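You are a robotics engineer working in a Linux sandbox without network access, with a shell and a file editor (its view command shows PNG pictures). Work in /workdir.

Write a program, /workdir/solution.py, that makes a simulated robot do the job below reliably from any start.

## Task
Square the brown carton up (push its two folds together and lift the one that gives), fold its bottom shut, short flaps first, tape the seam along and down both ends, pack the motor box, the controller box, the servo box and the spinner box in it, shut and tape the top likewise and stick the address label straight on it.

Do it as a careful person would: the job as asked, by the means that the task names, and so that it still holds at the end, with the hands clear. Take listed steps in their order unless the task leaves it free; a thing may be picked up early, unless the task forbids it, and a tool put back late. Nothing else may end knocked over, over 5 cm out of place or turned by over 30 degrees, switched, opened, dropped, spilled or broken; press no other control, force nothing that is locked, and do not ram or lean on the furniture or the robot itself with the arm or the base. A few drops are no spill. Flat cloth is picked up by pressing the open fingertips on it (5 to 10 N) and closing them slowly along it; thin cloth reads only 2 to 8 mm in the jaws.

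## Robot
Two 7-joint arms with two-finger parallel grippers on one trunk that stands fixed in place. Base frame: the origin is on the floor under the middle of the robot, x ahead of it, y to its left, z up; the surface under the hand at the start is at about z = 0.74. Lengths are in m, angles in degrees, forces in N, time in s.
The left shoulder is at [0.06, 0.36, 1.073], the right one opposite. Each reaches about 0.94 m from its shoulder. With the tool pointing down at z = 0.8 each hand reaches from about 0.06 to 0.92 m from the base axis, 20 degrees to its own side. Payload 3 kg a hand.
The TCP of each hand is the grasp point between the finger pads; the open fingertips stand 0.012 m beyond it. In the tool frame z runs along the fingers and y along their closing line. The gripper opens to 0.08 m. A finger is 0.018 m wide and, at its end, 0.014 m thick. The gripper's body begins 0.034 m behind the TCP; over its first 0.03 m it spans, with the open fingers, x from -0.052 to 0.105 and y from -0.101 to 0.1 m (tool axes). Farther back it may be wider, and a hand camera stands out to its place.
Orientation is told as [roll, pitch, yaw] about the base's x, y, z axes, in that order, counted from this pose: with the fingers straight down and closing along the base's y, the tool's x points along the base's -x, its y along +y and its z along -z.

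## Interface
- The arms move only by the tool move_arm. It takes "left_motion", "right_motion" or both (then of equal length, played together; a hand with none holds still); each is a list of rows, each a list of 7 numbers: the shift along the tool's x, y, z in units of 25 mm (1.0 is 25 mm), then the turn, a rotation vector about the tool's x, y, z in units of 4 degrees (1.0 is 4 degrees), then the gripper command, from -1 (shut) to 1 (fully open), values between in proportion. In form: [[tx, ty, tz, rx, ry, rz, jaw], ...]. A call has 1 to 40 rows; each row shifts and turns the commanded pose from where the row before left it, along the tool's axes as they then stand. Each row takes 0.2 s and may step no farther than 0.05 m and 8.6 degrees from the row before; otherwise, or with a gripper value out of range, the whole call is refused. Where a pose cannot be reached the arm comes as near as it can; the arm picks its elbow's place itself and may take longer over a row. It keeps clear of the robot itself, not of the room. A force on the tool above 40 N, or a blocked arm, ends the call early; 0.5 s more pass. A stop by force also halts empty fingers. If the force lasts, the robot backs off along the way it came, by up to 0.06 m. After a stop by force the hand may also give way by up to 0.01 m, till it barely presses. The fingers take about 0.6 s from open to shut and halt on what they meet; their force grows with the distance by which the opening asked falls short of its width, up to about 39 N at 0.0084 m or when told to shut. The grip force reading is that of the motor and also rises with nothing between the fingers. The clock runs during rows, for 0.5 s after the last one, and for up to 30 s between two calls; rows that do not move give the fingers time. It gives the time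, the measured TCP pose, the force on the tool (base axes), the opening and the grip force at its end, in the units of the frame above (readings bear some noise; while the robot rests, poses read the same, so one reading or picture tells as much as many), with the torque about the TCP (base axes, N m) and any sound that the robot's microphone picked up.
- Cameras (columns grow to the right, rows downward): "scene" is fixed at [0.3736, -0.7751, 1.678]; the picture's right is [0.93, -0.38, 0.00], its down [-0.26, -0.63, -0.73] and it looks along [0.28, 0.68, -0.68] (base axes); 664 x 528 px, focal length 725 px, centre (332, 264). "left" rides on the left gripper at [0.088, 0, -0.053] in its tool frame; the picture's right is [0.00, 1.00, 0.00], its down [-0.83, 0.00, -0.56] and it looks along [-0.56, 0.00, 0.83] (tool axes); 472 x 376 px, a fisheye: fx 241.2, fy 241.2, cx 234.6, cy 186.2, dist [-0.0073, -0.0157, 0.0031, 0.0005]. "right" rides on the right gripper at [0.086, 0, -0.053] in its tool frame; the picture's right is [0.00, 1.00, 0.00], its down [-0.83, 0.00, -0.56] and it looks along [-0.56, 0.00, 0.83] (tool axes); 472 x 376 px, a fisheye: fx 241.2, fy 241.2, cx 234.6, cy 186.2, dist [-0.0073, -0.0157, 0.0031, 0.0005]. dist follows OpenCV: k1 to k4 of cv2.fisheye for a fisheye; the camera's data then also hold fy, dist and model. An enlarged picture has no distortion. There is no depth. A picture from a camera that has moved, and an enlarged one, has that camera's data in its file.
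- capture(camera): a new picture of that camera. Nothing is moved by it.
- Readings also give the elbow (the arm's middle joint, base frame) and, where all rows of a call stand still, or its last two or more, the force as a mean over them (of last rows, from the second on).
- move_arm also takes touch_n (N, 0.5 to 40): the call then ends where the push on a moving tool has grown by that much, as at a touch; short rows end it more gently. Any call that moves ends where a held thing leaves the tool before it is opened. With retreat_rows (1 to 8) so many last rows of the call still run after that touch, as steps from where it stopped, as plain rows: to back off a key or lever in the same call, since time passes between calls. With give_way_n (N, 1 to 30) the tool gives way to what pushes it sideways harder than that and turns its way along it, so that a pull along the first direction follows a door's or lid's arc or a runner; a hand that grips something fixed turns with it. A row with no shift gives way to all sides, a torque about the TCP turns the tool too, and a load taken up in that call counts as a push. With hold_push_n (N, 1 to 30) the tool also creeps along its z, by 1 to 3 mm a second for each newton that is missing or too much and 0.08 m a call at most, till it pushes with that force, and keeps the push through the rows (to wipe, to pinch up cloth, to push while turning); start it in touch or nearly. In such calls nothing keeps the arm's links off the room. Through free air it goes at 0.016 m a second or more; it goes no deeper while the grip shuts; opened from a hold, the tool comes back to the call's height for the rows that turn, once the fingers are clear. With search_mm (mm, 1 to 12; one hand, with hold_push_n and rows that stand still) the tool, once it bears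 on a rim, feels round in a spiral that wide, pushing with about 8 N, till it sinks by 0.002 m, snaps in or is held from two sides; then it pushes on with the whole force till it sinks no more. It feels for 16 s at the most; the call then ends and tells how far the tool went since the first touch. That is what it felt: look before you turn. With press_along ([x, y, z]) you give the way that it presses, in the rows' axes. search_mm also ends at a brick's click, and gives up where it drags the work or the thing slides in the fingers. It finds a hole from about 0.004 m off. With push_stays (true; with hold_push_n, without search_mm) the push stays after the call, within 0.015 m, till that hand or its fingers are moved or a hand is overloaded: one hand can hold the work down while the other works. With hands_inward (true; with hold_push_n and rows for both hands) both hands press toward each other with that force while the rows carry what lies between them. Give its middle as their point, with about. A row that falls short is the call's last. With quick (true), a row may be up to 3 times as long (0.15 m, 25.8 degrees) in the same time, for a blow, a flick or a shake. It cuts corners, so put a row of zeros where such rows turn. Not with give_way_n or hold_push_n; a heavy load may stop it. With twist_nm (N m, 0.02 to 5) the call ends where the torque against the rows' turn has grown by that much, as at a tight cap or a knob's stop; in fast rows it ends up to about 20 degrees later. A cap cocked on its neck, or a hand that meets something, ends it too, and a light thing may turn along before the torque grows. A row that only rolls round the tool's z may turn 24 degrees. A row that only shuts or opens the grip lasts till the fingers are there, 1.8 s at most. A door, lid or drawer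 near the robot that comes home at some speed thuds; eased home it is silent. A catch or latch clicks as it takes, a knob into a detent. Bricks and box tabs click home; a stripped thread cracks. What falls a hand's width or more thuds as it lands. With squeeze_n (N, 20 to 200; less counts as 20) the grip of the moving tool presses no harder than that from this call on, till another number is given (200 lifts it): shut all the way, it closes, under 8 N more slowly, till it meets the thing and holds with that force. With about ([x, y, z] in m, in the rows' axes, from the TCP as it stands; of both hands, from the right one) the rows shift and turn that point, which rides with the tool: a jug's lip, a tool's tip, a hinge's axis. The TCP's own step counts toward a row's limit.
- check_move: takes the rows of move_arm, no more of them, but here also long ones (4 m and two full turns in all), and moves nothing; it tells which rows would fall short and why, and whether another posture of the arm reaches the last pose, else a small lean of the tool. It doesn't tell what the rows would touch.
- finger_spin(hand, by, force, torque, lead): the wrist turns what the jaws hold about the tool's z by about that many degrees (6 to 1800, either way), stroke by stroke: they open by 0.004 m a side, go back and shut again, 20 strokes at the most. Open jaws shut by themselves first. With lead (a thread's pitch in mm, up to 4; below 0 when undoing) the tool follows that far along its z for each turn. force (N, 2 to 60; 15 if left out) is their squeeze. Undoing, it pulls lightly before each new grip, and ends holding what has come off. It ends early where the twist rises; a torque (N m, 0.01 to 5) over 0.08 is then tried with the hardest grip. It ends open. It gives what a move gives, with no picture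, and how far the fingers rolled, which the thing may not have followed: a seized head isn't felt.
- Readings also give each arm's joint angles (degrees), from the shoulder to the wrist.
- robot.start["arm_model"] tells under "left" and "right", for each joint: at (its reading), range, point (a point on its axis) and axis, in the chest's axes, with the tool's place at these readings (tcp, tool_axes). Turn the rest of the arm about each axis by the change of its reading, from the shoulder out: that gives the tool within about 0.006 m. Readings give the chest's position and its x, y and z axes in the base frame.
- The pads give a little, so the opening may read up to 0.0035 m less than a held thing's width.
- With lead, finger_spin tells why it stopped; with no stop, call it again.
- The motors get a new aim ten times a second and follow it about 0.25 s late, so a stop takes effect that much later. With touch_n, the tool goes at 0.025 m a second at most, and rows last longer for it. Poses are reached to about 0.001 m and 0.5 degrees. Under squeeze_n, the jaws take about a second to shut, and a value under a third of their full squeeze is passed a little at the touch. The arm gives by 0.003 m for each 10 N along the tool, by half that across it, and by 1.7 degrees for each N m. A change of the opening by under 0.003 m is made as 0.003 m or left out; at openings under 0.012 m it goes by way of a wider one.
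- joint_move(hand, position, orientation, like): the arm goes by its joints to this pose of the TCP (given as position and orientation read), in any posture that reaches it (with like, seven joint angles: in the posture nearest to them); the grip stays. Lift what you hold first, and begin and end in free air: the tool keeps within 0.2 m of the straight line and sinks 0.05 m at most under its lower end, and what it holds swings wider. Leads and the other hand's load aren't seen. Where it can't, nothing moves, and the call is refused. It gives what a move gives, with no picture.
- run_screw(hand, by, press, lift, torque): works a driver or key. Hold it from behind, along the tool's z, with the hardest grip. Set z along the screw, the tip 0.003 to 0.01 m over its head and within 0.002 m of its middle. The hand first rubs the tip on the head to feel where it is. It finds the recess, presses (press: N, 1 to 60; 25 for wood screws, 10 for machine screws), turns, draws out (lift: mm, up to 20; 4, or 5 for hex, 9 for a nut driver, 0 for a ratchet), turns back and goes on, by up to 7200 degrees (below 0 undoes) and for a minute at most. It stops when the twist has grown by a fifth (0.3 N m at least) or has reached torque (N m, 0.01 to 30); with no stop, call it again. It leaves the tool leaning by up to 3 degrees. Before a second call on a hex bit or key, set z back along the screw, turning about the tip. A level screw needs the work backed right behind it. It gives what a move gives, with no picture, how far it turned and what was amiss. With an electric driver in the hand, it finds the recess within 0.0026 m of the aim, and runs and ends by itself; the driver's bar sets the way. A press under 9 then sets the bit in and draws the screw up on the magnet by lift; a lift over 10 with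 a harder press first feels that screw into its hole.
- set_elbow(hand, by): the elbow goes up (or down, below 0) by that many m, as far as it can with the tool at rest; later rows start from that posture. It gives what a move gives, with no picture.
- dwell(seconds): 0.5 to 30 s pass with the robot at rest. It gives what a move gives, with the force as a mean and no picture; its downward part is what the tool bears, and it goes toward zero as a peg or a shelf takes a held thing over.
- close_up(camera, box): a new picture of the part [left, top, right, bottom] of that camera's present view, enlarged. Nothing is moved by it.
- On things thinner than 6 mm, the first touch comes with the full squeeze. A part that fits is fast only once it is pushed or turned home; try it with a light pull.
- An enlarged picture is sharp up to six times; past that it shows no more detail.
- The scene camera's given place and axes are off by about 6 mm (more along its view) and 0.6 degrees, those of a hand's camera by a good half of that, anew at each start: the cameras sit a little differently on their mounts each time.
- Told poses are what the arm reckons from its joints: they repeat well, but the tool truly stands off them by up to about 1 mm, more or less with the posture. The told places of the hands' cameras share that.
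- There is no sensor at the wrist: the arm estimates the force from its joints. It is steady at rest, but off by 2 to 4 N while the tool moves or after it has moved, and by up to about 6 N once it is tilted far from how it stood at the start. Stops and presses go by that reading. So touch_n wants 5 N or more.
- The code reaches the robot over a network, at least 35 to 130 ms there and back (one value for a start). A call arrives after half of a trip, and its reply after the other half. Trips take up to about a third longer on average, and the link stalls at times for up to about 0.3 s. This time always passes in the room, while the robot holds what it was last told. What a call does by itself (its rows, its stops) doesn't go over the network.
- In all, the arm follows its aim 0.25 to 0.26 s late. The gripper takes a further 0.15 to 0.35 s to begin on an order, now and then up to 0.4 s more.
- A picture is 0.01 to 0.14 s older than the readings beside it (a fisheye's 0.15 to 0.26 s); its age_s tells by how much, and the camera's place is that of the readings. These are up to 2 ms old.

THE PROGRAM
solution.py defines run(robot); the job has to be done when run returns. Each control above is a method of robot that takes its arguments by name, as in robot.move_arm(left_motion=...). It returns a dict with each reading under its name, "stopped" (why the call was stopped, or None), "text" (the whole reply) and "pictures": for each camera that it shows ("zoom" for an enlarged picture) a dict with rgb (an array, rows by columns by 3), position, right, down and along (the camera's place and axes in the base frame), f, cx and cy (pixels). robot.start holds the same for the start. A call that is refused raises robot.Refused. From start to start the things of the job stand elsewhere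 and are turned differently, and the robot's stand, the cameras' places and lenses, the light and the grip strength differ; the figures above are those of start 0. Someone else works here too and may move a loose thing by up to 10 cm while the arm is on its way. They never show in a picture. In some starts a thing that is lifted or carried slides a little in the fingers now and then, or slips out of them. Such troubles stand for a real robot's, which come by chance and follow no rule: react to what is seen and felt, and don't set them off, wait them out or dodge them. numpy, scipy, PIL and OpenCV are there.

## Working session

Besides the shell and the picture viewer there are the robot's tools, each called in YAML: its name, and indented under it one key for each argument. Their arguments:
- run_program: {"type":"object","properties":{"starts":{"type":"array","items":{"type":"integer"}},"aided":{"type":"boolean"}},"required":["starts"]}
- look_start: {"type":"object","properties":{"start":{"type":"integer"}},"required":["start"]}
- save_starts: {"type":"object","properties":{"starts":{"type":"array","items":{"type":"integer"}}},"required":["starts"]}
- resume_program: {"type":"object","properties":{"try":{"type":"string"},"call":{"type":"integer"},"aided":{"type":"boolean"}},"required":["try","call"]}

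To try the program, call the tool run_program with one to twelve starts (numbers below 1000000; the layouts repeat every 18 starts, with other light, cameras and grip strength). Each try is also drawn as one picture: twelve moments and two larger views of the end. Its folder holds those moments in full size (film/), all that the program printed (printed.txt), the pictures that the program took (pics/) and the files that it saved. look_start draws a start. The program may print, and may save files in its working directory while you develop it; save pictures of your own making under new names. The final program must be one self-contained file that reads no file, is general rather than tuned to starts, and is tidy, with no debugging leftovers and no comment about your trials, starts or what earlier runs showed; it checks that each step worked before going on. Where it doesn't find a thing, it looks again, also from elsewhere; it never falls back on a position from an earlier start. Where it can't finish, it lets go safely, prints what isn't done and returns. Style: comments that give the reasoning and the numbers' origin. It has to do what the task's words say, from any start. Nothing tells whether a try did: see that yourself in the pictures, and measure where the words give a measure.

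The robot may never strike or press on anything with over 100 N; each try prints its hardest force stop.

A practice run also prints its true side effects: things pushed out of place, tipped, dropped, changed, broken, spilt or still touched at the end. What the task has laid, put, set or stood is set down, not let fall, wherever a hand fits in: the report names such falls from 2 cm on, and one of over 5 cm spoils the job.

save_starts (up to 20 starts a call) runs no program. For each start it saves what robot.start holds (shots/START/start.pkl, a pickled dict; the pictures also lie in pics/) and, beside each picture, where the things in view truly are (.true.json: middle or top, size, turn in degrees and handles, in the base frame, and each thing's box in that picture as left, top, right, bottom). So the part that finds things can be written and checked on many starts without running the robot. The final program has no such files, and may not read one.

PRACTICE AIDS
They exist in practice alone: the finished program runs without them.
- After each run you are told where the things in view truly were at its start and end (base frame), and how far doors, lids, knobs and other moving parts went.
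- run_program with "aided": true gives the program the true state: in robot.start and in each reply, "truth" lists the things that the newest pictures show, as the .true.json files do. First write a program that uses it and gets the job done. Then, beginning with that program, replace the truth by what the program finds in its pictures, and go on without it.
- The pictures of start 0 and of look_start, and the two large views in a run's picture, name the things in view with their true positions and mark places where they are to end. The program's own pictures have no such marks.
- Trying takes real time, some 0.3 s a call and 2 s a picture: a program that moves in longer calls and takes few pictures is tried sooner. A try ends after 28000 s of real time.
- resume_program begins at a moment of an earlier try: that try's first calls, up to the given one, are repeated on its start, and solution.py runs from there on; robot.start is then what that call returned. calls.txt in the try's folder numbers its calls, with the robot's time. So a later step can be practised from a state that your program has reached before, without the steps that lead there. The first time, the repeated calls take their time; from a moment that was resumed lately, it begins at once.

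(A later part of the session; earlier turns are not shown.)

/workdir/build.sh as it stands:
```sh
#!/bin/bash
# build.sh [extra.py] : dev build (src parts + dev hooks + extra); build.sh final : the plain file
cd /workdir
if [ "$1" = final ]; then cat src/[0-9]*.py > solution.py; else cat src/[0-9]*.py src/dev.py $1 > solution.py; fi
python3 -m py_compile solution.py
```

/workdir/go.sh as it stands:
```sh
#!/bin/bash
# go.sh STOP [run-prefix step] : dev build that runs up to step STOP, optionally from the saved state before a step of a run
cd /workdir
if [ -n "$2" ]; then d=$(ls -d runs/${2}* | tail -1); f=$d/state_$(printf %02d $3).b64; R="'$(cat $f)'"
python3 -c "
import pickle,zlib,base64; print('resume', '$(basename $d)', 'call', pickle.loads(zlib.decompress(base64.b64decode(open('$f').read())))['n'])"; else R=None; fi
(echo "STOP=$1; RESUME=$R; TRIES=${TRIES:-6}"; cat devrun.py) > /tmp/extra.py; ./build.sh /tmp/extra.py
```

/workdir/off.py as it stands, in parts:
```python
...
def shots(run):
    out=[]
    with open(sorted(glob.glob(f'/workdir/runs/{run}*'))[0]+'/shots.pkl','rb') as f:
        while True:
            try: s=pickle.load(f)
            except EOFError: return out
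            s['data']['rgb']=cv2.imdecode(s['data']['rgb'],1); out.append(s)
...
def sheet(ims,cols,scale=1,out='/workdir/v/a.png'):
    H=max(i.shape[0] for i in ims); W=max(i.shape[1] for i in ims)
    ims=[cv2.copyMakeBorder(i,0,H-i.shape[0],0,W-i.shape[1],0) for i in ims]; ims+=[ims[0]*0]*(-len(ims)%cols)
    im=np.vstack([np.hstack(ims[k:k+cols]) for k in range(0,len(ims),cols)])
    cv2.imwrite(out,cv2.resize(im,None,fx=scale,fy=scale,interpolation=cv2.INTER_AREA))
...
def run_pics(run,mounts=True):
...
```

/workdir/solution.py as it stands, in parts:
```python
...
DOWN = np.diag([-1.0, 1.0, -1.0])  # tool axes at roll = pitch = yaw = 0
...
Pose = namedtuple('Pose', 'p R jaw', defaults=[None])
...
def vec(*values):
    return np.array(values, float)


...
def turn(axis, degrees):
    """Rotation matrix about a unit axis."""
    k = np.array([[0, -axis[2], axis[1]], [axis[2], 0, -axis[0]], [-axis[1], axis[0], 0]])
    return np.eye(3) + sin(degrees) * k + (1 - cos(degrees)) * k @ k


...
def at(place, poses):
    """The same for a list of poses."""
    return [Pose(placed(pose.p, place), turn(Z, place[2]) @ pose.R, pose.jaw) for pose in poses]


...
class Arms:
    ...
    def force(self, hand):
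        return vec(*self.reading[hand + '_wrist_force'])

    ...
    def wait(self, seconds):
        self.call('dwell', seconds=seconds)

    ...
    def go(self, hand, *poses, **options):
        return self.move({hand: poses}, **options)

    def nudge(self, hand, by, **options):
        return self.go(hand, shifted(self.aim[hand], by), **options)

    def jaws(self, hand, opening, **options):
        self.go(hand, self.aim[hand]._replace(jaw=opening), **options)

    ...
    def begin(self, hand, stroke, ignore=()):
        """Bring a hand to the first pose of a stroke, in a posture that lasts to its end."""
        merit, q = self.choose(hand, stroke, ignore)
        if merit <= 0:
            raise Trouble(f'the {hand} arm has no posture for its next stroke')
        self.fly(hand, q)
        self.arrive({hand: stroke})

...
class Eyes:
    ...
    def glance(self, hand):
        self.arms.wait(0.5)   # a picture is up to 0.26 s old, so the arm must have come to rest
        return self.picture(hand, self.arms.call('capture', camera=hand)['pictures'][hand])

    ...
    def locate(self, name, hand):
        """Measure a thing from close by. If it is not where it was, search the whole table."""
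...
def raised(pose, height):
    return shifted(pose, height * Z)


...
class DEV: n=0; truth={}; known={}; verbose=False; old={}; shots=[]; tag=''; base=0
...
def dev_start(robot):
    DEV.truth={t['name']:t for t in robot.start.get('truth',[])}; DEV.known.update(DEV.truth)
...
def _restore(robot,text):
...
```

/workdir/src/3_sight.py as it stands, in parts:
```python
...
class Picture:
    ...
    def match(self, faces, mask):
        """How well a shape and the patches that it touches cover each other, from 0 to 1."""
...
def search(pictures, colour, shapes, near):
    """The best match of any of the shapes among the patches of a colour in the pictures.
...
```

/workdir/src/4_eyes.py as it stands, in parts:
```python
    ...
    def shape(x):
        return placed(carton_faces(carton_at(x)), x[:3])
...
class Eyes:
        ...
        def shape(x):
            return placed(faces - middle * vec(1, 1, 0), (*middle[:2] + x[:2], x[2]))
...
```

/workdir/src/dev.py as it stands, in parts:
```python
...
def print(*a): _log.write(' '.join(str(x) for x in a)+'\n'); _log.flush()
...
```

```bash
cd /workdir && cat off.py st.py ed.py; ls runs/066_start2 | head -50 | tr '\n' ' '
```

```text
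# offline helpers: exec the src parts, load pictures
import glob,pickle,json,os,time
for f in sorted(glob.glob('/workdir/src/[0-9]*.py')): exec(compile(open(f).read(),f,'exec'))
np.set_printoptions(precision=4,suppress=True,linewidth=200)
from lay import layout
def white_of(rgb):
    g=np.asarray(rgb,float)[40:240,90:380].reshape(-1,3); g=g[g.mean(1)>np.median(g.mean(1))]; return np.median(g,0)
def start_pics(i):
    s=pickle.load(open(f'/workdir/shots/{i}/start.pkl','rb')); out={}
    for h in SIDE:
        R=Rotation.from_euler('xyz',s[h+'_orientation'],degrees=True).as_matrix()@DOWN
        out[h]=Picture(s['pictures'][h],Pose(vec(*s[h+'_position']),R,0.08),np.zeros(6),white_of(s['pictures'][h]['rgb']))
    return out
def shots(run):
    out=[]
    with open(sorted(glob.glob(f'/workdir/runs/{run}*'))[0]+'/shots.pkl','rb') as f:
        while True:
            try: s=pickle.load(f)
            except EOFError: return out
            s['data']['rgb']=cv2.imdecode(s['data']['rgb'],1); out.append(s)
def overlay(p,*faces,mask=None,k=2):
    im=cv2.resize(np.ascontiguousarray(p.data['rgb'][...,::-1]),None,fx=k,fy=k,interpolation=cv2.INTER_CUBIC)
    if mask is not None: cv2.drawContours(im,[(o*k+k//2) for o in outlines(mask)],-1,(255,0,255),1)
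    cv2.drawContours(im,[o*k for o in outlines(p.seen)],-1,(255,255,0),1)
    for F in faces:
        for f in p.project(F): cv2.polylines(im,[(((f+0.5)*k-0.5).clip(-3000,3000)*16).astype(np.int32)],True,(0,255,0),1,cv2.LINE_AA,4)
    return im
def sheet(ims,cols,scale=1,out='/workdir/v/a.png'):
    H=max(i.shape[0] for i in ims); W=max(i.shape[1] for i in ims)
    ims=[cv2.copyMakeBorder(i,0,H-i.shape[0],0,W-i.shape[1],0) for i in ims]; ims+=[ims[0]*0]*(-len(ims)%cols)
    im=np.vstack([np.hstack(ims[k:k+cols]) for k in range(0,len(ims),cols)])
    cv2.imwrite(out,cv2.resize(im,None,fx=scale,fy=scale,interpolation=cv2.INTER_AREA))
class FA:
    def __init__(s): s.room={}
def fake_eyes():
    e=Eyes.__new__(Eyes); e.arms=FA(); e.places={}; e.sizes={n:b.size for n,b in BOXES.items()}; return e
def run_pics(run,mounts=True):
    "shots of a run as Pictures (with the mounts that its log reports)"
    d=sorted(glob.glob(f'/workdir/runs/{run}*'))[0]; mount={h:np.zeros(6) for h in SIDE}
    lines=list(open(d+'/log.txt'))
    if not any(l.startswith('mount') for l in lines):
        for f in sorted(glob.glob(f'/workdir/runs/*_start{d.split("start")[-1]}/log.txt')):
            if f<d: lines+=[l for l in open(f) if l.startswith('mount')]
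    for l in lines:
        if l.startswith('mount') and mounts: mount[l.split()[1]]=np.array(l[l.index('[')+1:l.index(']')].split(),float)*[1e-3,1e-3,1e-3,1,1,1]
    white={h:white_of(cv2.imread(glob.glob(f'/workdir/runs/*_start{d.split("start")[-1]}/pics/000_{h}.png')[0])[...,::-1]) for h in SIDE}
    S=shots(run)
    for s in S:
        if s['hand'] in SIDE: s['pic']=Picture(s['data'],Pose(*s['pose']),mount[s['hand']],white[s['hand']])
    return S
TRUE={'flat':'brown carton','gun':'red tape gun','label':'address label'}
def true_place(T,n):
    t=T.get(TRUE.get(n,n))
    if not t: return None
    y=t['yaw']+(90 if n=='label' else 0); c=vec(*t['centre'])+turn(Z,y)@{'flat':vec(0.075,0,0),'gun':vec(0.035,0.007,0)}.get(n,vec(0,0,0))
    return vec(c[0],c[1],y)
def true_carton(T,rim):
    f,b=T['brown carton'],T['brown carton back wall']; g=lambda n:T.get('brown carton '+n,{}).get('now',0)
    c=(vec(*f['centre'])+vec(*b['centre']))/2; e='bottom' if rim==RIM_ON_FLAPS else 'top'
    return Carton(vec(c[0],c[1],f['yaw']),rim,90-g('left wall'),(g(f'right {e} flap'),g(f'left {e} flap')),(g(f'back {e} flap'),g(f'front {e} flap')))
# offline: a Job restored from a run's saved state, on the fake robot (joints from the log's last line if given)
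from dry import *
import off
def restore(run,step):
    src=open('devrun.py').read(); ns=vars(off)
    class DEV: pass
    ns['DEV']=DEV; ns['base64']=base64; exec(src[:src.index('def run(robot)')],ns)
    r=Fake(); d=sorted(glob.glob(f'runs/{run}*'))[0]
    job,_=ns['_restore'](r,open(f'{d}/state_{step:02d}.b64').read()); r.arms=job.arms; r.skip=None
    a,e=job.arms,job.eyes
    for h in SIDE:
        r.q[h]=a.postures(h,[a.aim[h]])[1][0,0]; r.cmd[h]=r.fk(h)
    a.reading=r.reply()
    e.glance=e.zoom=lambda *k:None; e.unmoved=lambda *k:True; e.spot=lambda n,*k:(1.0,e.places[n]); off.fit_carton=lambda c,p:(1.0,c)
    a.press=lambda h,way,f,reach,must=True:a.nudge(h,way*0.005)
    return job,r
A,S,E,K,J=['/workdir/src/'+n for n in ('2_arms.py','3_sight.py','4_eyes.py','5_strokes.py','6_job.py')]
G='/workdir/src/1_geometry.py'
def sub(p,a,b):
    s=open(p).read(); assert s.count(a)==1,(p,a,s.count(a)); open(p,'w').write(s.replace(a,b))
def span(p,a,z,b):
    "replace from the start of a up to (not including) z"
    s=open(p).read(); assert s.count(a)==1,(p,a,s.count(a)); i=s.index(a); j=s.index(z,i+1); open(p,'w').write(s[:i]+b+s[j:])
```

```bash
cd /workdir && cat > t1.py <<'E'
from off import *
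import re,sys
ims=[]
for run in ['066_start2','066_start0','066_start7','066_start10','066_start8']:
    L=open(f'runs/{run}/log.txt').read().split('\n')
    S=run_pics(run)
    # first failing untaped
    i=next(k for k,l in enumerate(L) if l.startswith("untaped ['") or l.startswith('untaped ["'))
    n=max(int(m.group(1)) for l in L[:i] if (m:=re.match(r'\s*\[(\d+)\]',l)))
    s=[x for x in S if x['n']<=n+1][-2:]
    print(run,L[i],n,[x['n'] for x in s])
    im=s[-1]['data']['rgb'][...,::-1]; ims.append(cv2.resize(im,(520,int(520*im.shape[0]/im.shape[1]))))
sheet(ims,3)
E
python3 t1.py
```

```text
066_start2 untaped ["the seam's near half"] 298 [295, 299]
066_start0 untaped ['the near end', "the seam's near half"] 346 [343, 347]
066_start7 untaped ['the near end'] 688 [685, 689]
066_start10 untaped ['the near end'] 307 [304, 308]
066_start8 untaped ['the far end', "the seam's far half", 'the near end', "the seam's near half"] 293 [290, 294]
```

View /workdir/v/a.png

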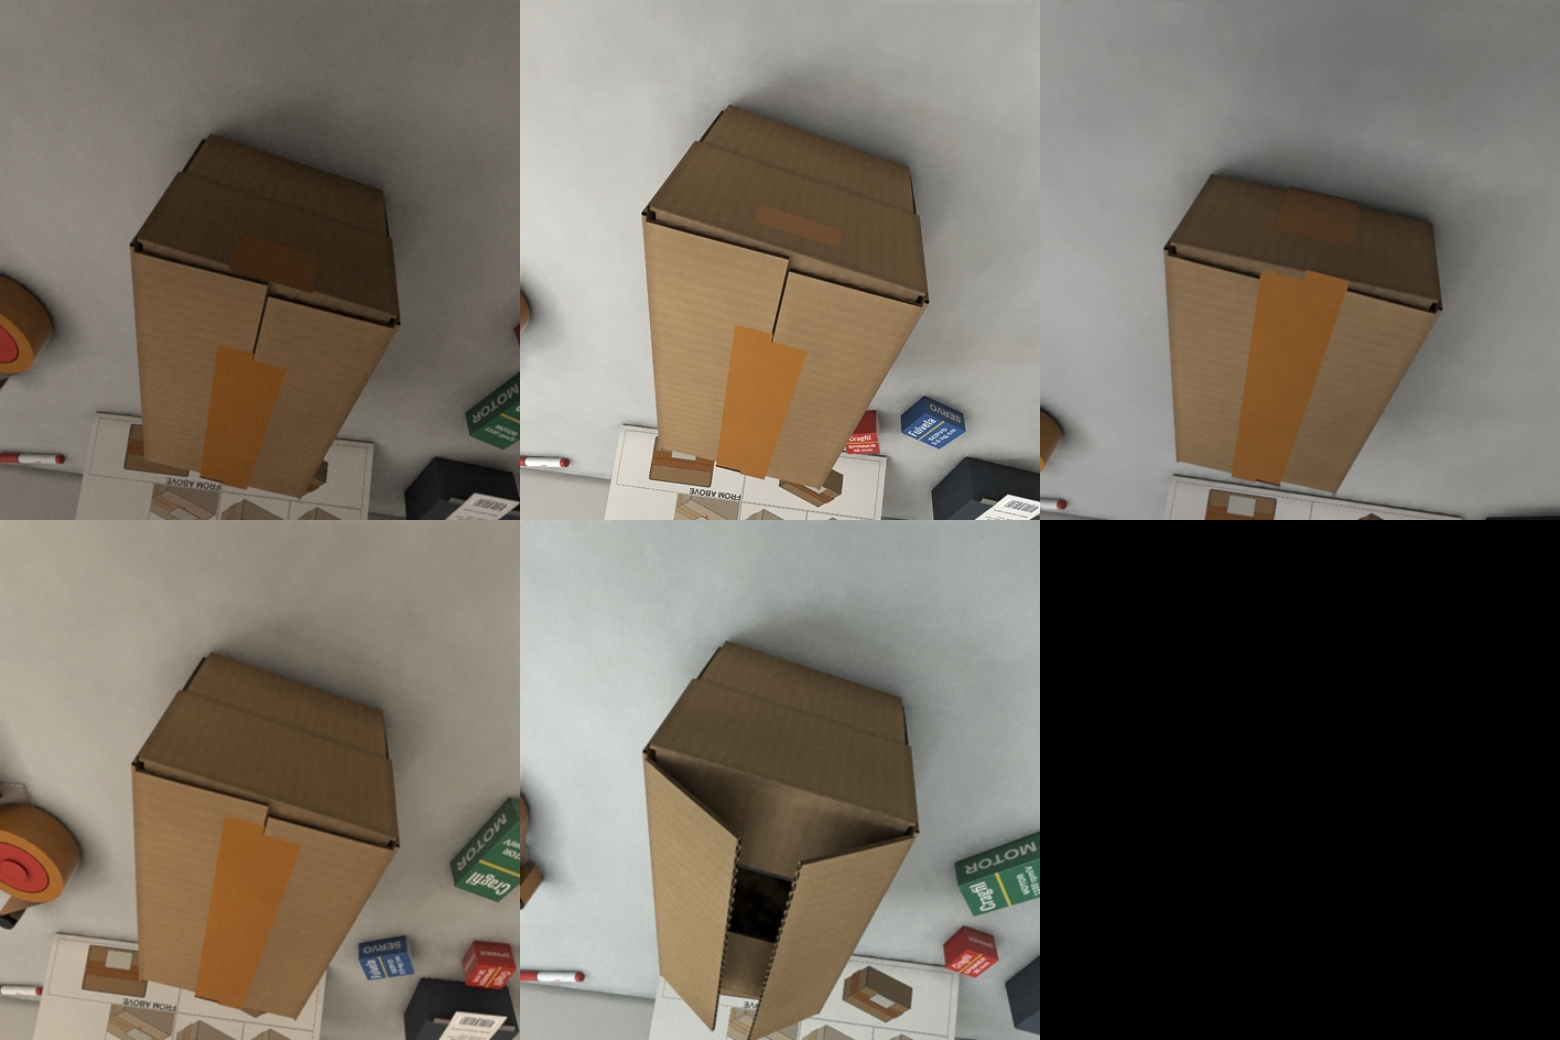

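```bash
cd /workdir && cat > t2.py <<'E'
import re,glob
for d in sorted(glob.glob('runs/066*')):
    L=open(d+'/log.txt').read().split('\n')
    for i,l in enumerate(L):
        if re.search(r'\]m L .* w80 R .* w2\d',l):   # arrive with gun
            out=[];
            for m in L[i:i+45]:
                if 'untaped' in m or m.startswith(('carton','Trouble')): break
                k=re.match(r'\s*\[\d+\]m R (\d+),(-?\d+),(\d+) F(-?\d+),(-?\d+),(-?\d+)',m)
                if k: out.append((int(k.group(4)),int(k.group(6)),int(k.group(1))))
            if len(out)>10: print(d[5:], 'far',out[0][0],out[1][0],out[2][0],'| top',out[3][1],out[4][1],out[5][1],out[6][1],'| near',out[7][0],out[8][0],out[9][0],'dx',out[8][2]-out[7][2],out[9][2]-out[7][2], next((m for m in L[i:i+90] if m.startswith('untaped')),'')[8:60])
E
python3 t2.py; grep -n 'gun@r' runs/066_start5/log.txt | cut -c1-130 | head -30
```

```text
066_start0 far -4 4 3 | top -3 2 3 -1 | near -4 -3 -7 dx 3 5 ['the near end', "the seam's near half"]
066_start0 far -2 4 4 | top -5 5 4 -1 | near -4 -3 -7 dx 3 4 []
066_start1 far -1 3 2 | top -4 5 4 3 | near -1 -8 -6 dx 5 6 []
066_start1 far -1 5 4 | top -5 2 2 -2 | near -1 -7 -6 dx 7 7 []
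066_start10 far -1 4 3 | top -3 3 3 0 | near -2 -3 -4 dx 3 6 ['the near end']
066_start10 far -2 3 4 | top -2 2 8 1 | near -4 -2 -5 dx 3 6 []
066_start10 far -2 6 2 | top -2 4 0 0 | near -3 -2 -7 dx 6 8 []
066_start2 far -2 3 3 | top -2 3 6 0 | near -3 -3 -7 dx 6 6 ["the seam's near half"]
066_start2 far -1 5 2 | top -1 6 5 3 | near -2 -2 -7 dx 6 6 []
066_start2 far -2 6 2 | top -1 5 5 4 | near -2 -4 -6 dx 5 5 []
066_start5 far -2 4 0 | top -3 -3 -3 12 | near -2 -6 -5 dx 3 6 ['the far end', "the seam's far half", "the seam's n
066_start5 far -2 3 1 | top -4 -4 -4 8 | near -2 -6 -5 dx 4 8 ['the far end', "the seam's far half", "the seam's n
066_start5 far -2 3 1 | top -3 -2 -4 9 | near -2 -6 -4 dx 3 6 ['the far end', "the seam's far half", "the seam's n
066_start5 far -1 4 1 | top -3 -2 -3 12 | near -3 -5 -5 dx 3 6 ['the far end', "the seam's far half", "the seam's n
066_start5 far -2 4 1 | top -3 -2 -3 5 | near -2 -7 -5 dx 3 4 ['the far end', "the seam's far half", "the seam's n
066_start6 far 1 8 6 | top -7 0 -1 0 | near -2 -6 -7 dx 3 4 []
066_start7 far -4 4 1 | top -1 5 6 2 | near -4 -4 -7 dx 4 7 []
066_start7 far -3 4 1 | top -2 3 5 1 | near -4 -4 -7 dx 5 6 ['the near end']
066_start7 far -3 3 2 | top -1 2 1 -2 | near -3 -3 -8 dx 5 8 ['the near end']
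066_start7 far -4 3 2 | top -2 4 2 2 | near -3 -4 -6 dx 5 6 []
066_start8 far 1 7 5 | top -4 2 5 0 | near 0 -4 -4 dx 6 11 ['the far end', "the seam's far half", 'the near end
066_start8 far 0 6 4 | top -4 1 1 -1 | near 0 -6 -8 dx 5 7 ["the seam's near half"]
066_start8 far 1 8 5 | top -3 1 1 0 | near 0 -7 -6 dx 6 7 ["the seam's near half"]
066_start8 far 1 6 5 | top -4 4 2 -2 | near 0 -7 -6 dx 7 8 ["the seam's near half"]
207:  [210]d  |  gun@r(-44,18,1)
208:  [212]m R 687,-467,990 F1,0,-6 w22  |  gun@r(-40,18,16)
220:  [225]m R 728,-44,1056 F4,-2,-3 w23  |  gun@r(-41,20,15)
222:  [227]m R 758,-49,1105 F-2,-1,-3 w22  |  gun@r(-42,17,14)
231:  [236]m R 553,-9,1108 F2,-4,12 w40  | kb=91 kt=1 C=572,-89,864,y-12,t90 gun@r(-28,42,8)
232:  [237]m R 290,42,980 F-2,-2,-2 w22  | kb=90 kt=0 C=572,-90,864,y-12,t90 gun@r(-49,17,5)
248:  [253]j R 484,71,1313 F-2,-2,-2 w23 q-64,37,116,122,117,30,-40  |  gun@r(-48,15,5)
250:  [255]j R 681,-193,948 F-0,-1,-5 w22 q-28,28,38,112,40,42,-25  | ft=0 gun@r(-49,17,7)
251:[256]j R 687,-467,922 F0,1,-5 w22 q-10,25,0,107,-0,48,-17  |  gun@r(-45,17,20) JUMP leaflet(480,-826,873,y0,t0)
254:  [260]m R 688,-467,795 F1,-1,-3 w22  |  gun@r(-49,18,10)
255:[261]m R 688,-467,772 F-0,-1,1 w22 q-10,41,0,106,0,33,-18 STOP stopped in row 14 (right hand): the force on the tool changed b
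301:  [311]d  |  gun@r(-44,17,1)
302:  [313]m R 695,-467,990 F0,0,-6 w22  |  gun@r(-40,17,16)
313:  [325]m R 731,-41,1055 F3,-3,-3 w23  | C=575,-87,864,y-11,t90 gun@r(-40,20,16)
315:  [327]m R 760,-46,1106 F-3,-2,-4 w22  |  gun@r(-42,17,16)
323:  [335]m R 555,-6,1106 F-0,-4,8 w43  | kt=1 C=575,-87,864,y-10,t90 gun@r(-27,45,9)
324:  [336]m R 292,46,979 F-2,-2,-2 w22  | kt=0 C=575,-88,864,y-10,t90 gun@r(-47,17,5)
342:  [354]j R 694,-195,1011 F0,-1,-5 w22 q-32,24,42,111,41,44,-14  | ft=0 gun@r(-46,18,12)
343:  [355]j R 694,-467,921 F1,0,-5 w22 q-11,26,2,106,-1,48,-17  |  gun@r(-44,17,21)
346:  [359]m R 696,-467,797 F-0,0,-2 w22  |  gun@r(-47,18,11)
347:[360]m R 695,-467,773 F0,-0,-2 w22 q-11,42,1,104,-1,34,-17 STOP stopped in row 14 (right hand): the force on the tool changed 
392:  [409]d  |  gun@r(-43,18,2)
393:  [411]m R 700,-468,989 F0,-1,-6 w22  |  gun@r(-39,17,17)
404:  [423]m R 732,-34,1056 F3,-2,-3 w23  | lw=88 C=577,-87,864,y-10,t90 gun@r(-40,20,17)
406:  [425]m R 761,-38,1105 F-2,-1,-3 w22  |  gun@r(-42,17,16)
415:  [434]m R 554,-4,1106 F-1,-3,9 w43  | kt=1 C=577,-86,864,y-9,t90 gun@r(-27,45,9)
416:  [435]m R 291,39,979 F-2,-1,-2 w22  | kt=0 C=577,-87,864,y-9,t90 gun@r(-48,17,7)
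435:[454]j R 584,-522,845 F-0,-0,-2 w22 q-39,28,18,115,14,54,-29  |  gun@r(-46,18,14) JUMP leaflet(480,-826,873,y0,t0)
436:  [455]j R 700,-468,921 F0,-0,-6 w22 q-10,27,0,104,-0,50,-18  |  gun@r(-43,18,21)
439:  [459]m R 701,-467,796 F1,-1,-3 w22  |  gun@r(-48,17,11)
```

```bash
cd /workdir && cat > t1.py <<'E'
from off import *
ims=[]
for run,ns in [('066_start5',range(198,222)),('066_start2',range(230,241))]:
    for s in shots(run):
        if s['n'] in ns and s['hand']=='right':
            print(run,s['n']); im=s['data']['rgb'][...,::-1]; ims.append(cv2.resize(im,(520,int(520*im.shape[0]/im.shape[1]))))
sheet(ims,3)
E
python3 t1.py
```

```text
066_start5 198
066_start5 202
066_start5 206
066_start5 211
066_start5 219
066_start2 232
066_start2 240
```

View /workdir/v/a.png

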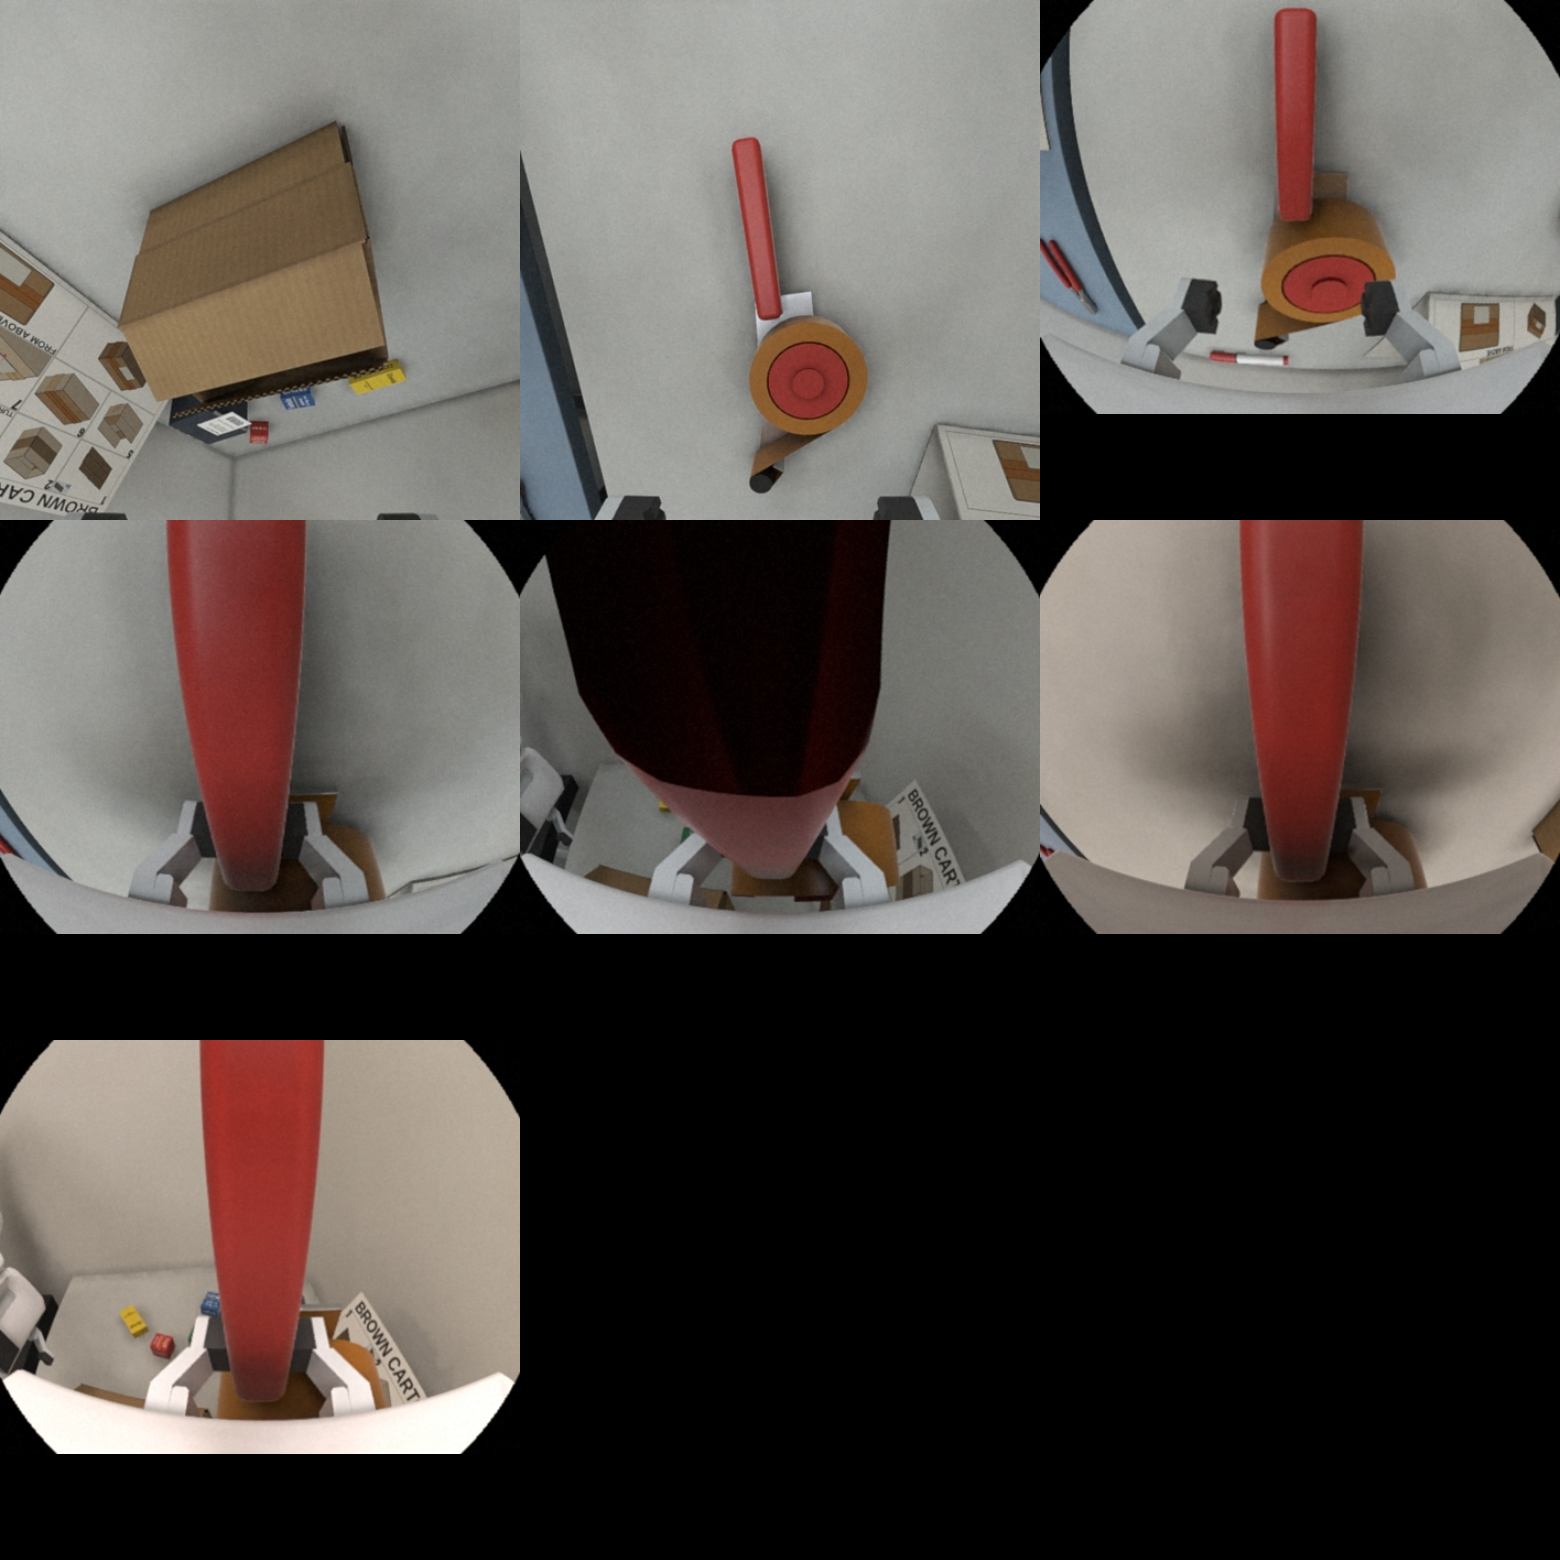

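```bash
cd /workdir && for d in runs/06[2-6]*; do [ -f $d/log.txt ] && echo "$d: $(grep -o '[a-z]*@[lr]([-0-9,]*)' $d/log.txt | sed 's/gun@r/g/; s/controller@l/c/; s/motor@l/m/; s/servo@l/s/; s/spinner@l/p/' | tr -d '\n' | cut -c1-330)"; done | grep -v ': $' | grep -v 066_start5
```

```text
runs/062_start15: g(-43,16,2)g(-45,16,0)g(-45,18,1)g(-46,17,1)g(-44,18,1)g(-45,16,2)
runs/063_start15: g(-44,16,2)g(-45,17,1)g(-45,18,1)g(-45,17,2)g(-44,16,3)label@l(2,18,33)
runs/064_start0: g(-43,17,2)g(-45,18,2)m(-30,-0,5)m(-28,-0,4)c(-27,-0,-2)m(-36,-0,28)m(-35,-1,26)c(-26,-1,-3)
runs/064_start3: g(-45,17,2)g(-45,17,2)g(-45,17,1)g(-45,17,3)g(-45,17,2)g(-44,18,2)g(-44,19,2)g(-44,17,2)
runs/064_start4: g(-43,17,2)g(-43,19,1)g(-44,17,1)m(-33,1,5)
runs/065_start3: g(36,-1,55)g(34,8,56)g(-46,17,3)
runs/066_start0: g(-45,18,2)g(-44,18,5)g(-44,15,9)g(-44,18,2)g(-45,17,2)m(-30,-0,5)c(-28,-0,-1)m(-37,0,28)s(9,-0,18)s(8,0,20)p(-0,-0,15)
runs/066_start1: g(-44,18,2)g(-46,17,3)g(-45,17,1)m(-32,0,5)c(-28,-0,-2)m(-39,0,27)m(-39,1,25)c(-27,0,-4)s(8,-0,18)s(9,0,21)p(-0,-0,15)s(-6,-0,49)s(-5,-1,47)p(1,-1,13)g(-44,17,2)g(-44,19,3)g(-46,17,3)g(-45,18,1)label@l(1,19,36)
runs/066_start10: g(-44,17,1)g(-43,19,1)g(-44,17,1)g(-44,17,2)g(-44,19,2)g(-44,17,2)m(-32,-1,5)c(-28,-0,-2)m(-40,-1,27)s(11,-0,18)s(10,-0,21)p(1,1,14)s(-9,1,47)g(-42,17,2)g(-44,17,2)label@l(-0,-17,34)
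runs/066_start2: g(-44,17,2)g(-45,19,2)g(-46,17,2)g(-44,17,2)g(-46,18,2)g(-45,19,2)g(-46,17,1)m(-28,-1,6)m(-28,1,6)c(-30,-1,-2)c(-28,-1,-1)m(-36,0,29)c(-28,1,-1)s(12,-1,18)s(13,1,18)s(12,1,22)p(4,-1,16)p(4,1,16)g(-43,18,1)label@l(1,-16,33)
runs/066_start6: g(-45,17,2)m(-34,-1,5)c(-27,0,-1)m(-39,-0,28)m(-38,-0,26)c(-26,-0,-3)s(9,0,18)s(8,0,21)p(4,-0,16)s(-6,-0,49)s(-6,-1,47)p(5,-0,13)g(-44,17,1)g(-44,17,5)g(-41,11,12)label@l(1,-19,36)
runs/066_start7: g(-43,17,1)g(-43,19,1)g(-44,17,1)m(-33,-1,5)c(-29,1,-2)m(-40,2,27)s(8,0,18)s(7,0,20)p(2,-0,15)s(-6,1,49)p(3,-0,13)g(-43,17,2)g(-44,17,0)g(-43,19,1)g(-44,17,1)g(-43,16,2)g(-42,17,1)g(-43,19,1)g(-44,18,1)g(-43,17,2)g(-42,19,2)g(-44,17,2)g(-45,16,0)label@l(-0,-19,40)
runs/066_start8: g(-43,18,2)g(-42,17,7)g(-43,16,8)g(-42,18,3)g(-43,17,2)g(-44,18,2)g(-43,17,2)g(-43,19,2)g(-44,18,3)g(-44,17,0)g(-42,17,1)
```

```bash
cd /workdir && for s in 0 5 8; do echo "## $s"; grep -B5 'gun(.*left the tool\|left the tool.*gun(\|STOP.*(right hand): the held' runs/066_start$s/log.txt | grep -v '^spot\|^carton' | cut -c1-140; done; grep -n 'g.*@r(-44,17,5\|@r(-41,11,12\|@r(-44,15,9\|@r(-44,18,5' runs/066_start[06]/log.txt | cut -c1-170
```

```text
## 0
  [377]m R 574,-404,771 F-2,1,2 w60  | 
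  [378]m R 575,-404,771 F-1,1,0 w22  | 
  [379]d  |  gun@r(-44,18,2)
  [381]m R 573,-404,991 F-1,2,-3 w22  | 
  [382]j L 517,1,1050 F-1,-1,0 w80 q18,-1,21,130,-22,30,46  | 
[383]j R 628,-307,980 F1,2,-1 w0 q-10,12,12,117,13,56,12 STOP stopped (right hand): the held thing left the tool; the commanded pose is now 
## 5
  [703]d  | 
  [705]m R 722,-467,806 F0,0,-1 w60  | 
  [706]m R 721,-467,771 F0,-1,1 w60  | 
  [707]m R 721,-466,771 F-1,-1,2 w22  | 
  [708]d  |  gun@r(-44,17,2)
[710]m R 722,-467,876 F0,-1,-3 w0 q-8,34,-1,99,0,47,-17 STOP stopped in row 6 (right hand): the held thing left the tool; the commanded pose
## 8
  [272]m L 450,330,1100 F-1,-1,1 w80  | 
  [273]j R 609,-12,1411 F0,-1,-2 w22 q-69,29,111,110,152,37,-29  | 
  [274]j R 634,-3,1156 F1,0,-3 w22 q-44,19,75,117,114,35,-23  | 
  [275]j R 635,-109,1027 F1,0,-2 w22 q-20,11,41,124,75,31,-16  | 
  [276]j R 633,-248,1022 F-0,2,-3 w22 q-1,2,11,131,37,28,-9  | 
[277]j R 556,-325,922 F0,1,1 w0 q-2,4,6,138,-0,37,7 STOP stopped (right hand): the held thing left the tool; the commanded pose is now the m
--
  [608]d  | 
  [610]m R 558,-322,806 F0,0,1 w60  | 
  [611]m R 559,-322,770 F-0,-2,1 w60  | 
  [612]m R 559,-322,770 F-0,0,1 w22  | 
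  [613]d  |  gun@r(-42,17,1)
[615]m R 558,-322,938 F-1,0,0 w0 q7,3,-2,136,-0,40,8 STOP stopped in row 9 (right hand): the held thing left the tool; the commanded pose is
runs/066_start0/log.txt:314:  [325]j R 576,-402,921 F-0,1,-3 w22 q-5,8,0,134,0,39,-4  |  gun@r(-44,18,5)
runs/066_start0/log.txt:319:  [331]m R 575,-402,778 F1,0,-1 w60  |  gun@r(-44,15,9)
runs/066_start6/log.txt:559:  [585]m R 731,-403,990 F0,-2,-3 w22  |  gun@r(-44,17,5)
runs/066_start6/log.txt:607:  [635]m R 731,-402,781 F1,-2,0 w60  |  gun@r(-41,11,12)
```

```bash
cd /workdir && ./go.sh 6 066_start5 6 && cat >> solution.py <<'E'
def run(robot):
    job,first=_restore(robot,RESUME); dev_start(robot); arms,eyes=job.arms,job.eyes
    for tilt,x,z in ((0,-0.069,0.769),(10,-0.071,0.766),(14,-0.072,0.766),(17,-0.072,0.766)):
        place=eyes.locate('gun','right')
        grip=Pose(vec(x,-0.025,z),turn(Y,-tilt)@DOWN,0.05)
        st=at(place,[raised(grip,0.1),grip,raised(grip,0.08)])
        arms.begin('right',st,['gun']); arms.go('right',raised(st[1],0.035)); arms.go('right',st[1],step=0.008)
        arms.jaws('right',0,squeeze_n=200); eyes.glance('right')
        g=lambda t:print(t,tilt,arms.reading['right_grasp_force'],arms.force('right'),arms.reading['right_torque'],{k:DEV.truth.get('red tape gun',{}).get(k) for k in('centre','yaw','tilt')})
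        g('grip')
        arms.go('right',st[2]._replace(jaw=0),step=0.02); arms.wait(3); eyes.glance('right'); g('lifted')
        arms.go('right',raised(st[1],0.03)._replace(jaw=0),step=0.02); arms.go('right',st[1]._replace(jaw=0),step=0.004); g('down')
        arms.jaws('right',0.05); arms.nudge('right',0.1*Z)
E
```

```text
resume 066_start5 call 198
```

resume_program:
  try: "066_start5"
  call: 198
  aided: true

```text
start 5: the program ran to its end; ended at 415 s after 78 calls; force stops 0; side effects: none; picture: runs/067_start5/film.png
truly, at the start (base frame, m): brown carton middle [0.598, -0.01, 0.742], turned -94.0 degrees; motor box middle [0.652, 0.223, 0.759], turned -98.0 degrees; brown carton inside top [0.556, -0.007, 0.818], turned -94.0 degrees; controller box middle [0.585, 0.351, 0.752], turned 89.0 degrees; servo box middle [0.74, 0.32, 0.755], turned -107.0 degrees; spinner box middle [0.901, 0.407, 0.76], turned -39.0 degrees; address label middle [0.865, 0.241, 0.815], turned -90.0 degrees; brown carton back wall middle [0.586, -0.16, 0.751], turned to 178.0 degrees (shut 90.0, open 0.0); brown carton back bottom flap middle [0.5, -0.153, 0.751], turned to 0.0 degrees (shut 90.0, open 0.0); brown carton right wall middle [0.584, -0.195, 0.744], turned to 2.0 degrees (shut 90.0, open 0.0); brown carton right bottom flap middle [0.502, -0.189, 0.744], turned to -0.0 degrees (shut 90.0, open 0.0); brown carton back top flap middle [0.673, -0.166, 0.751], turned to 0.0 degrees (shut 90.0, open 0.0); brown carton right top flap middle [0.666, -0.201, 0.744], turned to -0.0 degrees (shut 90.0, open 0.0); brown carton front bottom flap middle [0.512, -0.004, 0.742], turned to 0.0 degrees (shut 90.0, open 0.0); brown carton left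 wall middle [0.6, 0.025, 0.748], turned to 2.0 degrees (shut 90.0, open 0.0); brown carton front top flap middle [0.684, -0.017, 0.742], turned to 0.0 degrees (shut 90.0, open 0.0)
truly, at the end (base frame, m): brown carton middle [0.572, -0.091, 0.864], turned -11.0 degrees; motor box middle [0.652, 0.223, 0.759], turned -98.0 degrees; brown carton inside top [0.587, -0.016, 0.906], turned -11.0 degrees; controller box middle [0.585, 0.351, 0.752], turned 89.0 degrees; servo box middle [0.74, 0.32, 0.755], turned -107.0 degrees; spinner box middle [0.901, 0.407, 0.76], turned -39.0 degrees; address label middle [0.865, 0.241, 0.815], turned -90.0 degrees; red tape gun middle [0.729, -0.445, 0.769], turned 8.0 degrees; brown carton back bottom flap middle [0.603, 0.028, 0.935], turned to 53.3 degrees (shut 90.0, open 0.0); brown carton left bottom flap middle [0.517, -0.003, 0.901], turned to 100.3 degrees (shut 90.0, open 0.0); brown carton front bottom flap middle [0.578, -0.061, 0.935], turned to 53.4 degrees (shut 90.0, open 0.0); brown carton left wall middle [0.481, 0.006, 0.864], turned to 87.4 degrees (shut 90.0, open 0.0); brown carton back wall middle [0.608, 0.058, 0.864], turned to 92.6 degrees (shut 90.0, open 0.0); brown carton left top flap middle [0.481, 0.006, 0.782], turned to 0.0 degrees (shut 90.0, open 0.0); marker pen middle [1.04, -0.5, 0.749], turned -80.0 degrees; brown carton back top flap middle [0.608, 0.058, 0.778], turned to -0.2 degrees (shut 90.0, open 0.0)
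truly, parts that move: brown carton back wall turns from 90 (shut) to 0 (open) degrees: 178 at the start, 45.3 to 178 on the way, 92.6 at the end; brown carton back bottom flap turns from 90 (shut) to 0 (open) degrees: 0 at the start, 0 to 90.5 on the way, 53.3 at the end; brown carton right wall turns from 90 (shut) to 0 (open) degrees: 2 at the start, 2 to 134.7 on the way, 87.4 at the end; brown carton right bottom flap turns from 90 (shut) to 0 (open) degrees: -0 at the start, -0 to 169.1 on the way, 97.9 at the end; brown carton back top flap turns from 90 (shut) to 0 (open) degrees: 0 at the start, -0.3 to 0.4 on the way, -0.2 at the end; brown carton right top flap turns from 90 (shut) to 0 (open) degrees: -0 at the start, -0 to -0 on the way, -0 at the end; brown carton front bottom flap turns from 90 (shut) to 0 (open) degrees: 0 at the start, 0 to 90.6 on the way, 53.4 at the end; brown carton left wall turns from 90 (shut) to 0 (open) degrees: 2 at the start, 2 to 134.7 on the way, 87.4 at the end
```

```bash
cd /workdir && grep -v '^  \[[0-9]*\][jd].*| $' runs/067_start5/log.txt | grep -v '\]m.*| $' | cut -c1-170
```

```text
  [199]j R 655,-261,1096 F-2,0,-1 w70 q8,6,-1,108,11,62,-28  | kb=53 fb=53 ft=1 lb=100 lw=87 rb=98 C=572,-91,864,y-11,t90
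spot gun 0.97 [ 0.762 -0.432  7.838] err 0.5,-0.4,-0.2
  [208]d  |  gun@r(-34,17,1)
grip 0 20.4 [-1.2 -1.1  2.5] [0.07, 0.22, 0.03] {'centre': [0.728, -0.444, 0.769], 'yaw': 8.0, 'tilt': 0}
  [210]m R 697,-465,849 F1,-1,-5 w22  |  gun@r(-33,17,6)
lifted 0 20.9 [ 0.5 -0.3 -4.4] [-0.13, 0.27, -0.06] {'centre': [0.727, -0.444, 0.843], 'yaw': 8.0, 'tilt': 9}
  [215]m R 697,-466,770 F-0,-0,0 w22  |  gun@r(-34,18,2)
down 0 20.7 [-0.5 -0.4  0.3] [-0.12, -0.26, 0.01] {'centre': [0.728, -0.444, 0.769], 'yaw': 8.0, 'tilt': 0}
  [217]m R 697,-466,869 F-0,0,-1 w50  |  gun(728,-444,769,y8,t0)
spot gun 0.96 [ 0.762 -0.432  8.008] err 0.5,-0.1,0.0
  [227]d  |  gun@r(-36,17,3)
grip 10 20.3 [ 0.8  0.2 -1.4] [-0.09, -0.04, 0.14] {'centre': [0.728, -0.445, 0.769], 'yaw': 8.0, 'tilt': 0}
  [229]m R 695,-467,846 F-0,-2,-5 w22  |  gun@r(-35,17,7)
lifted 10 20.3 [-0.9 -2.6 -5.4] [0.21, 0.07, 0.15] {'centre': [0.729, -0.444, 0.845], 'yaw': 8.0, 'tilt': 6}
  [234]m R 694,-467,766 F0,-1,1 w22  |  gun@r(-36,17,4)
down 10 21.1 [ 0.4 -0.9  0.8] [0.04, 0.08, 0.22] {'centre': [0.728, -0.445, 0.769], 'yaw': 8.0, 'tilt': 0}
  [236]m R 695,-467,865 F1,-0,-2 w50  |  gun(728,-445,769,y8,t0)
spot gun 0.96 [ 0.763 -0.433  7.984] err 1.0,0.1,-0.0
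  [247]d  |  gun@r(-35,17,6)
grip 14 21.3 [-0.2 -0.5  0.7] [0.04, 0.11, -0.06] {'centre': [0.728, -0.445, 0.769], 'yaw': 8.0, 'tilt': 0}
  [249]m R 694,-468,845 F1,-0,-6 w22  |  gun@r(-35,18,8)
lifted 14 21.2 [ 0.3 -0.3 -5.3] [-0.05, 0.2, 0.01] {'centre': [0.728, -0.445, 0.846], 'yaw': 8.0, 'tilt': 3}
down 14 20.9 [-0.5 -1.2 -1.1] [-0.04, -0.24, 0.05] {'centre': [0.728, -0.445, 0.769], 'yaw': 8.0, 'tilt': 0}
  [256]m R 695,-468,866 F0,-0,-1 w50  |  gun(728,-445,769,y8,t0)
spot gun 0.96 [ 0.762 -0.433  8.341] err 0.7,0.4,0.3
  [267]d  |  gun@r(-36,17,8)
grip 17 20.8 [-0.4 -0.7  0. ] [-0.21, 0.13, 0.0] {'centre': [0.728, -0.445, 0.769], 'yaw': 8.0, 'tilt': 0}
lifted 17 20.9 [ 0.6 -0.2 -4.2] [-0.08, 0.29, 0.03] {'centre': [0.728, -0.446, 0.849], 'yaw': 8.0, 'tilt': 0}
down 17 21.2 [ 1.  -0.8 -1.7] [-0.02, 0.44, 0.08] {'centre': [0.728, -0.445, 0.769], 'yaw': 8.0, 'tilt': 0}
  [276]m R 694,-468,865 F1,-0,-1 w50  |  gun(729,-445,769,y8,t0)
```

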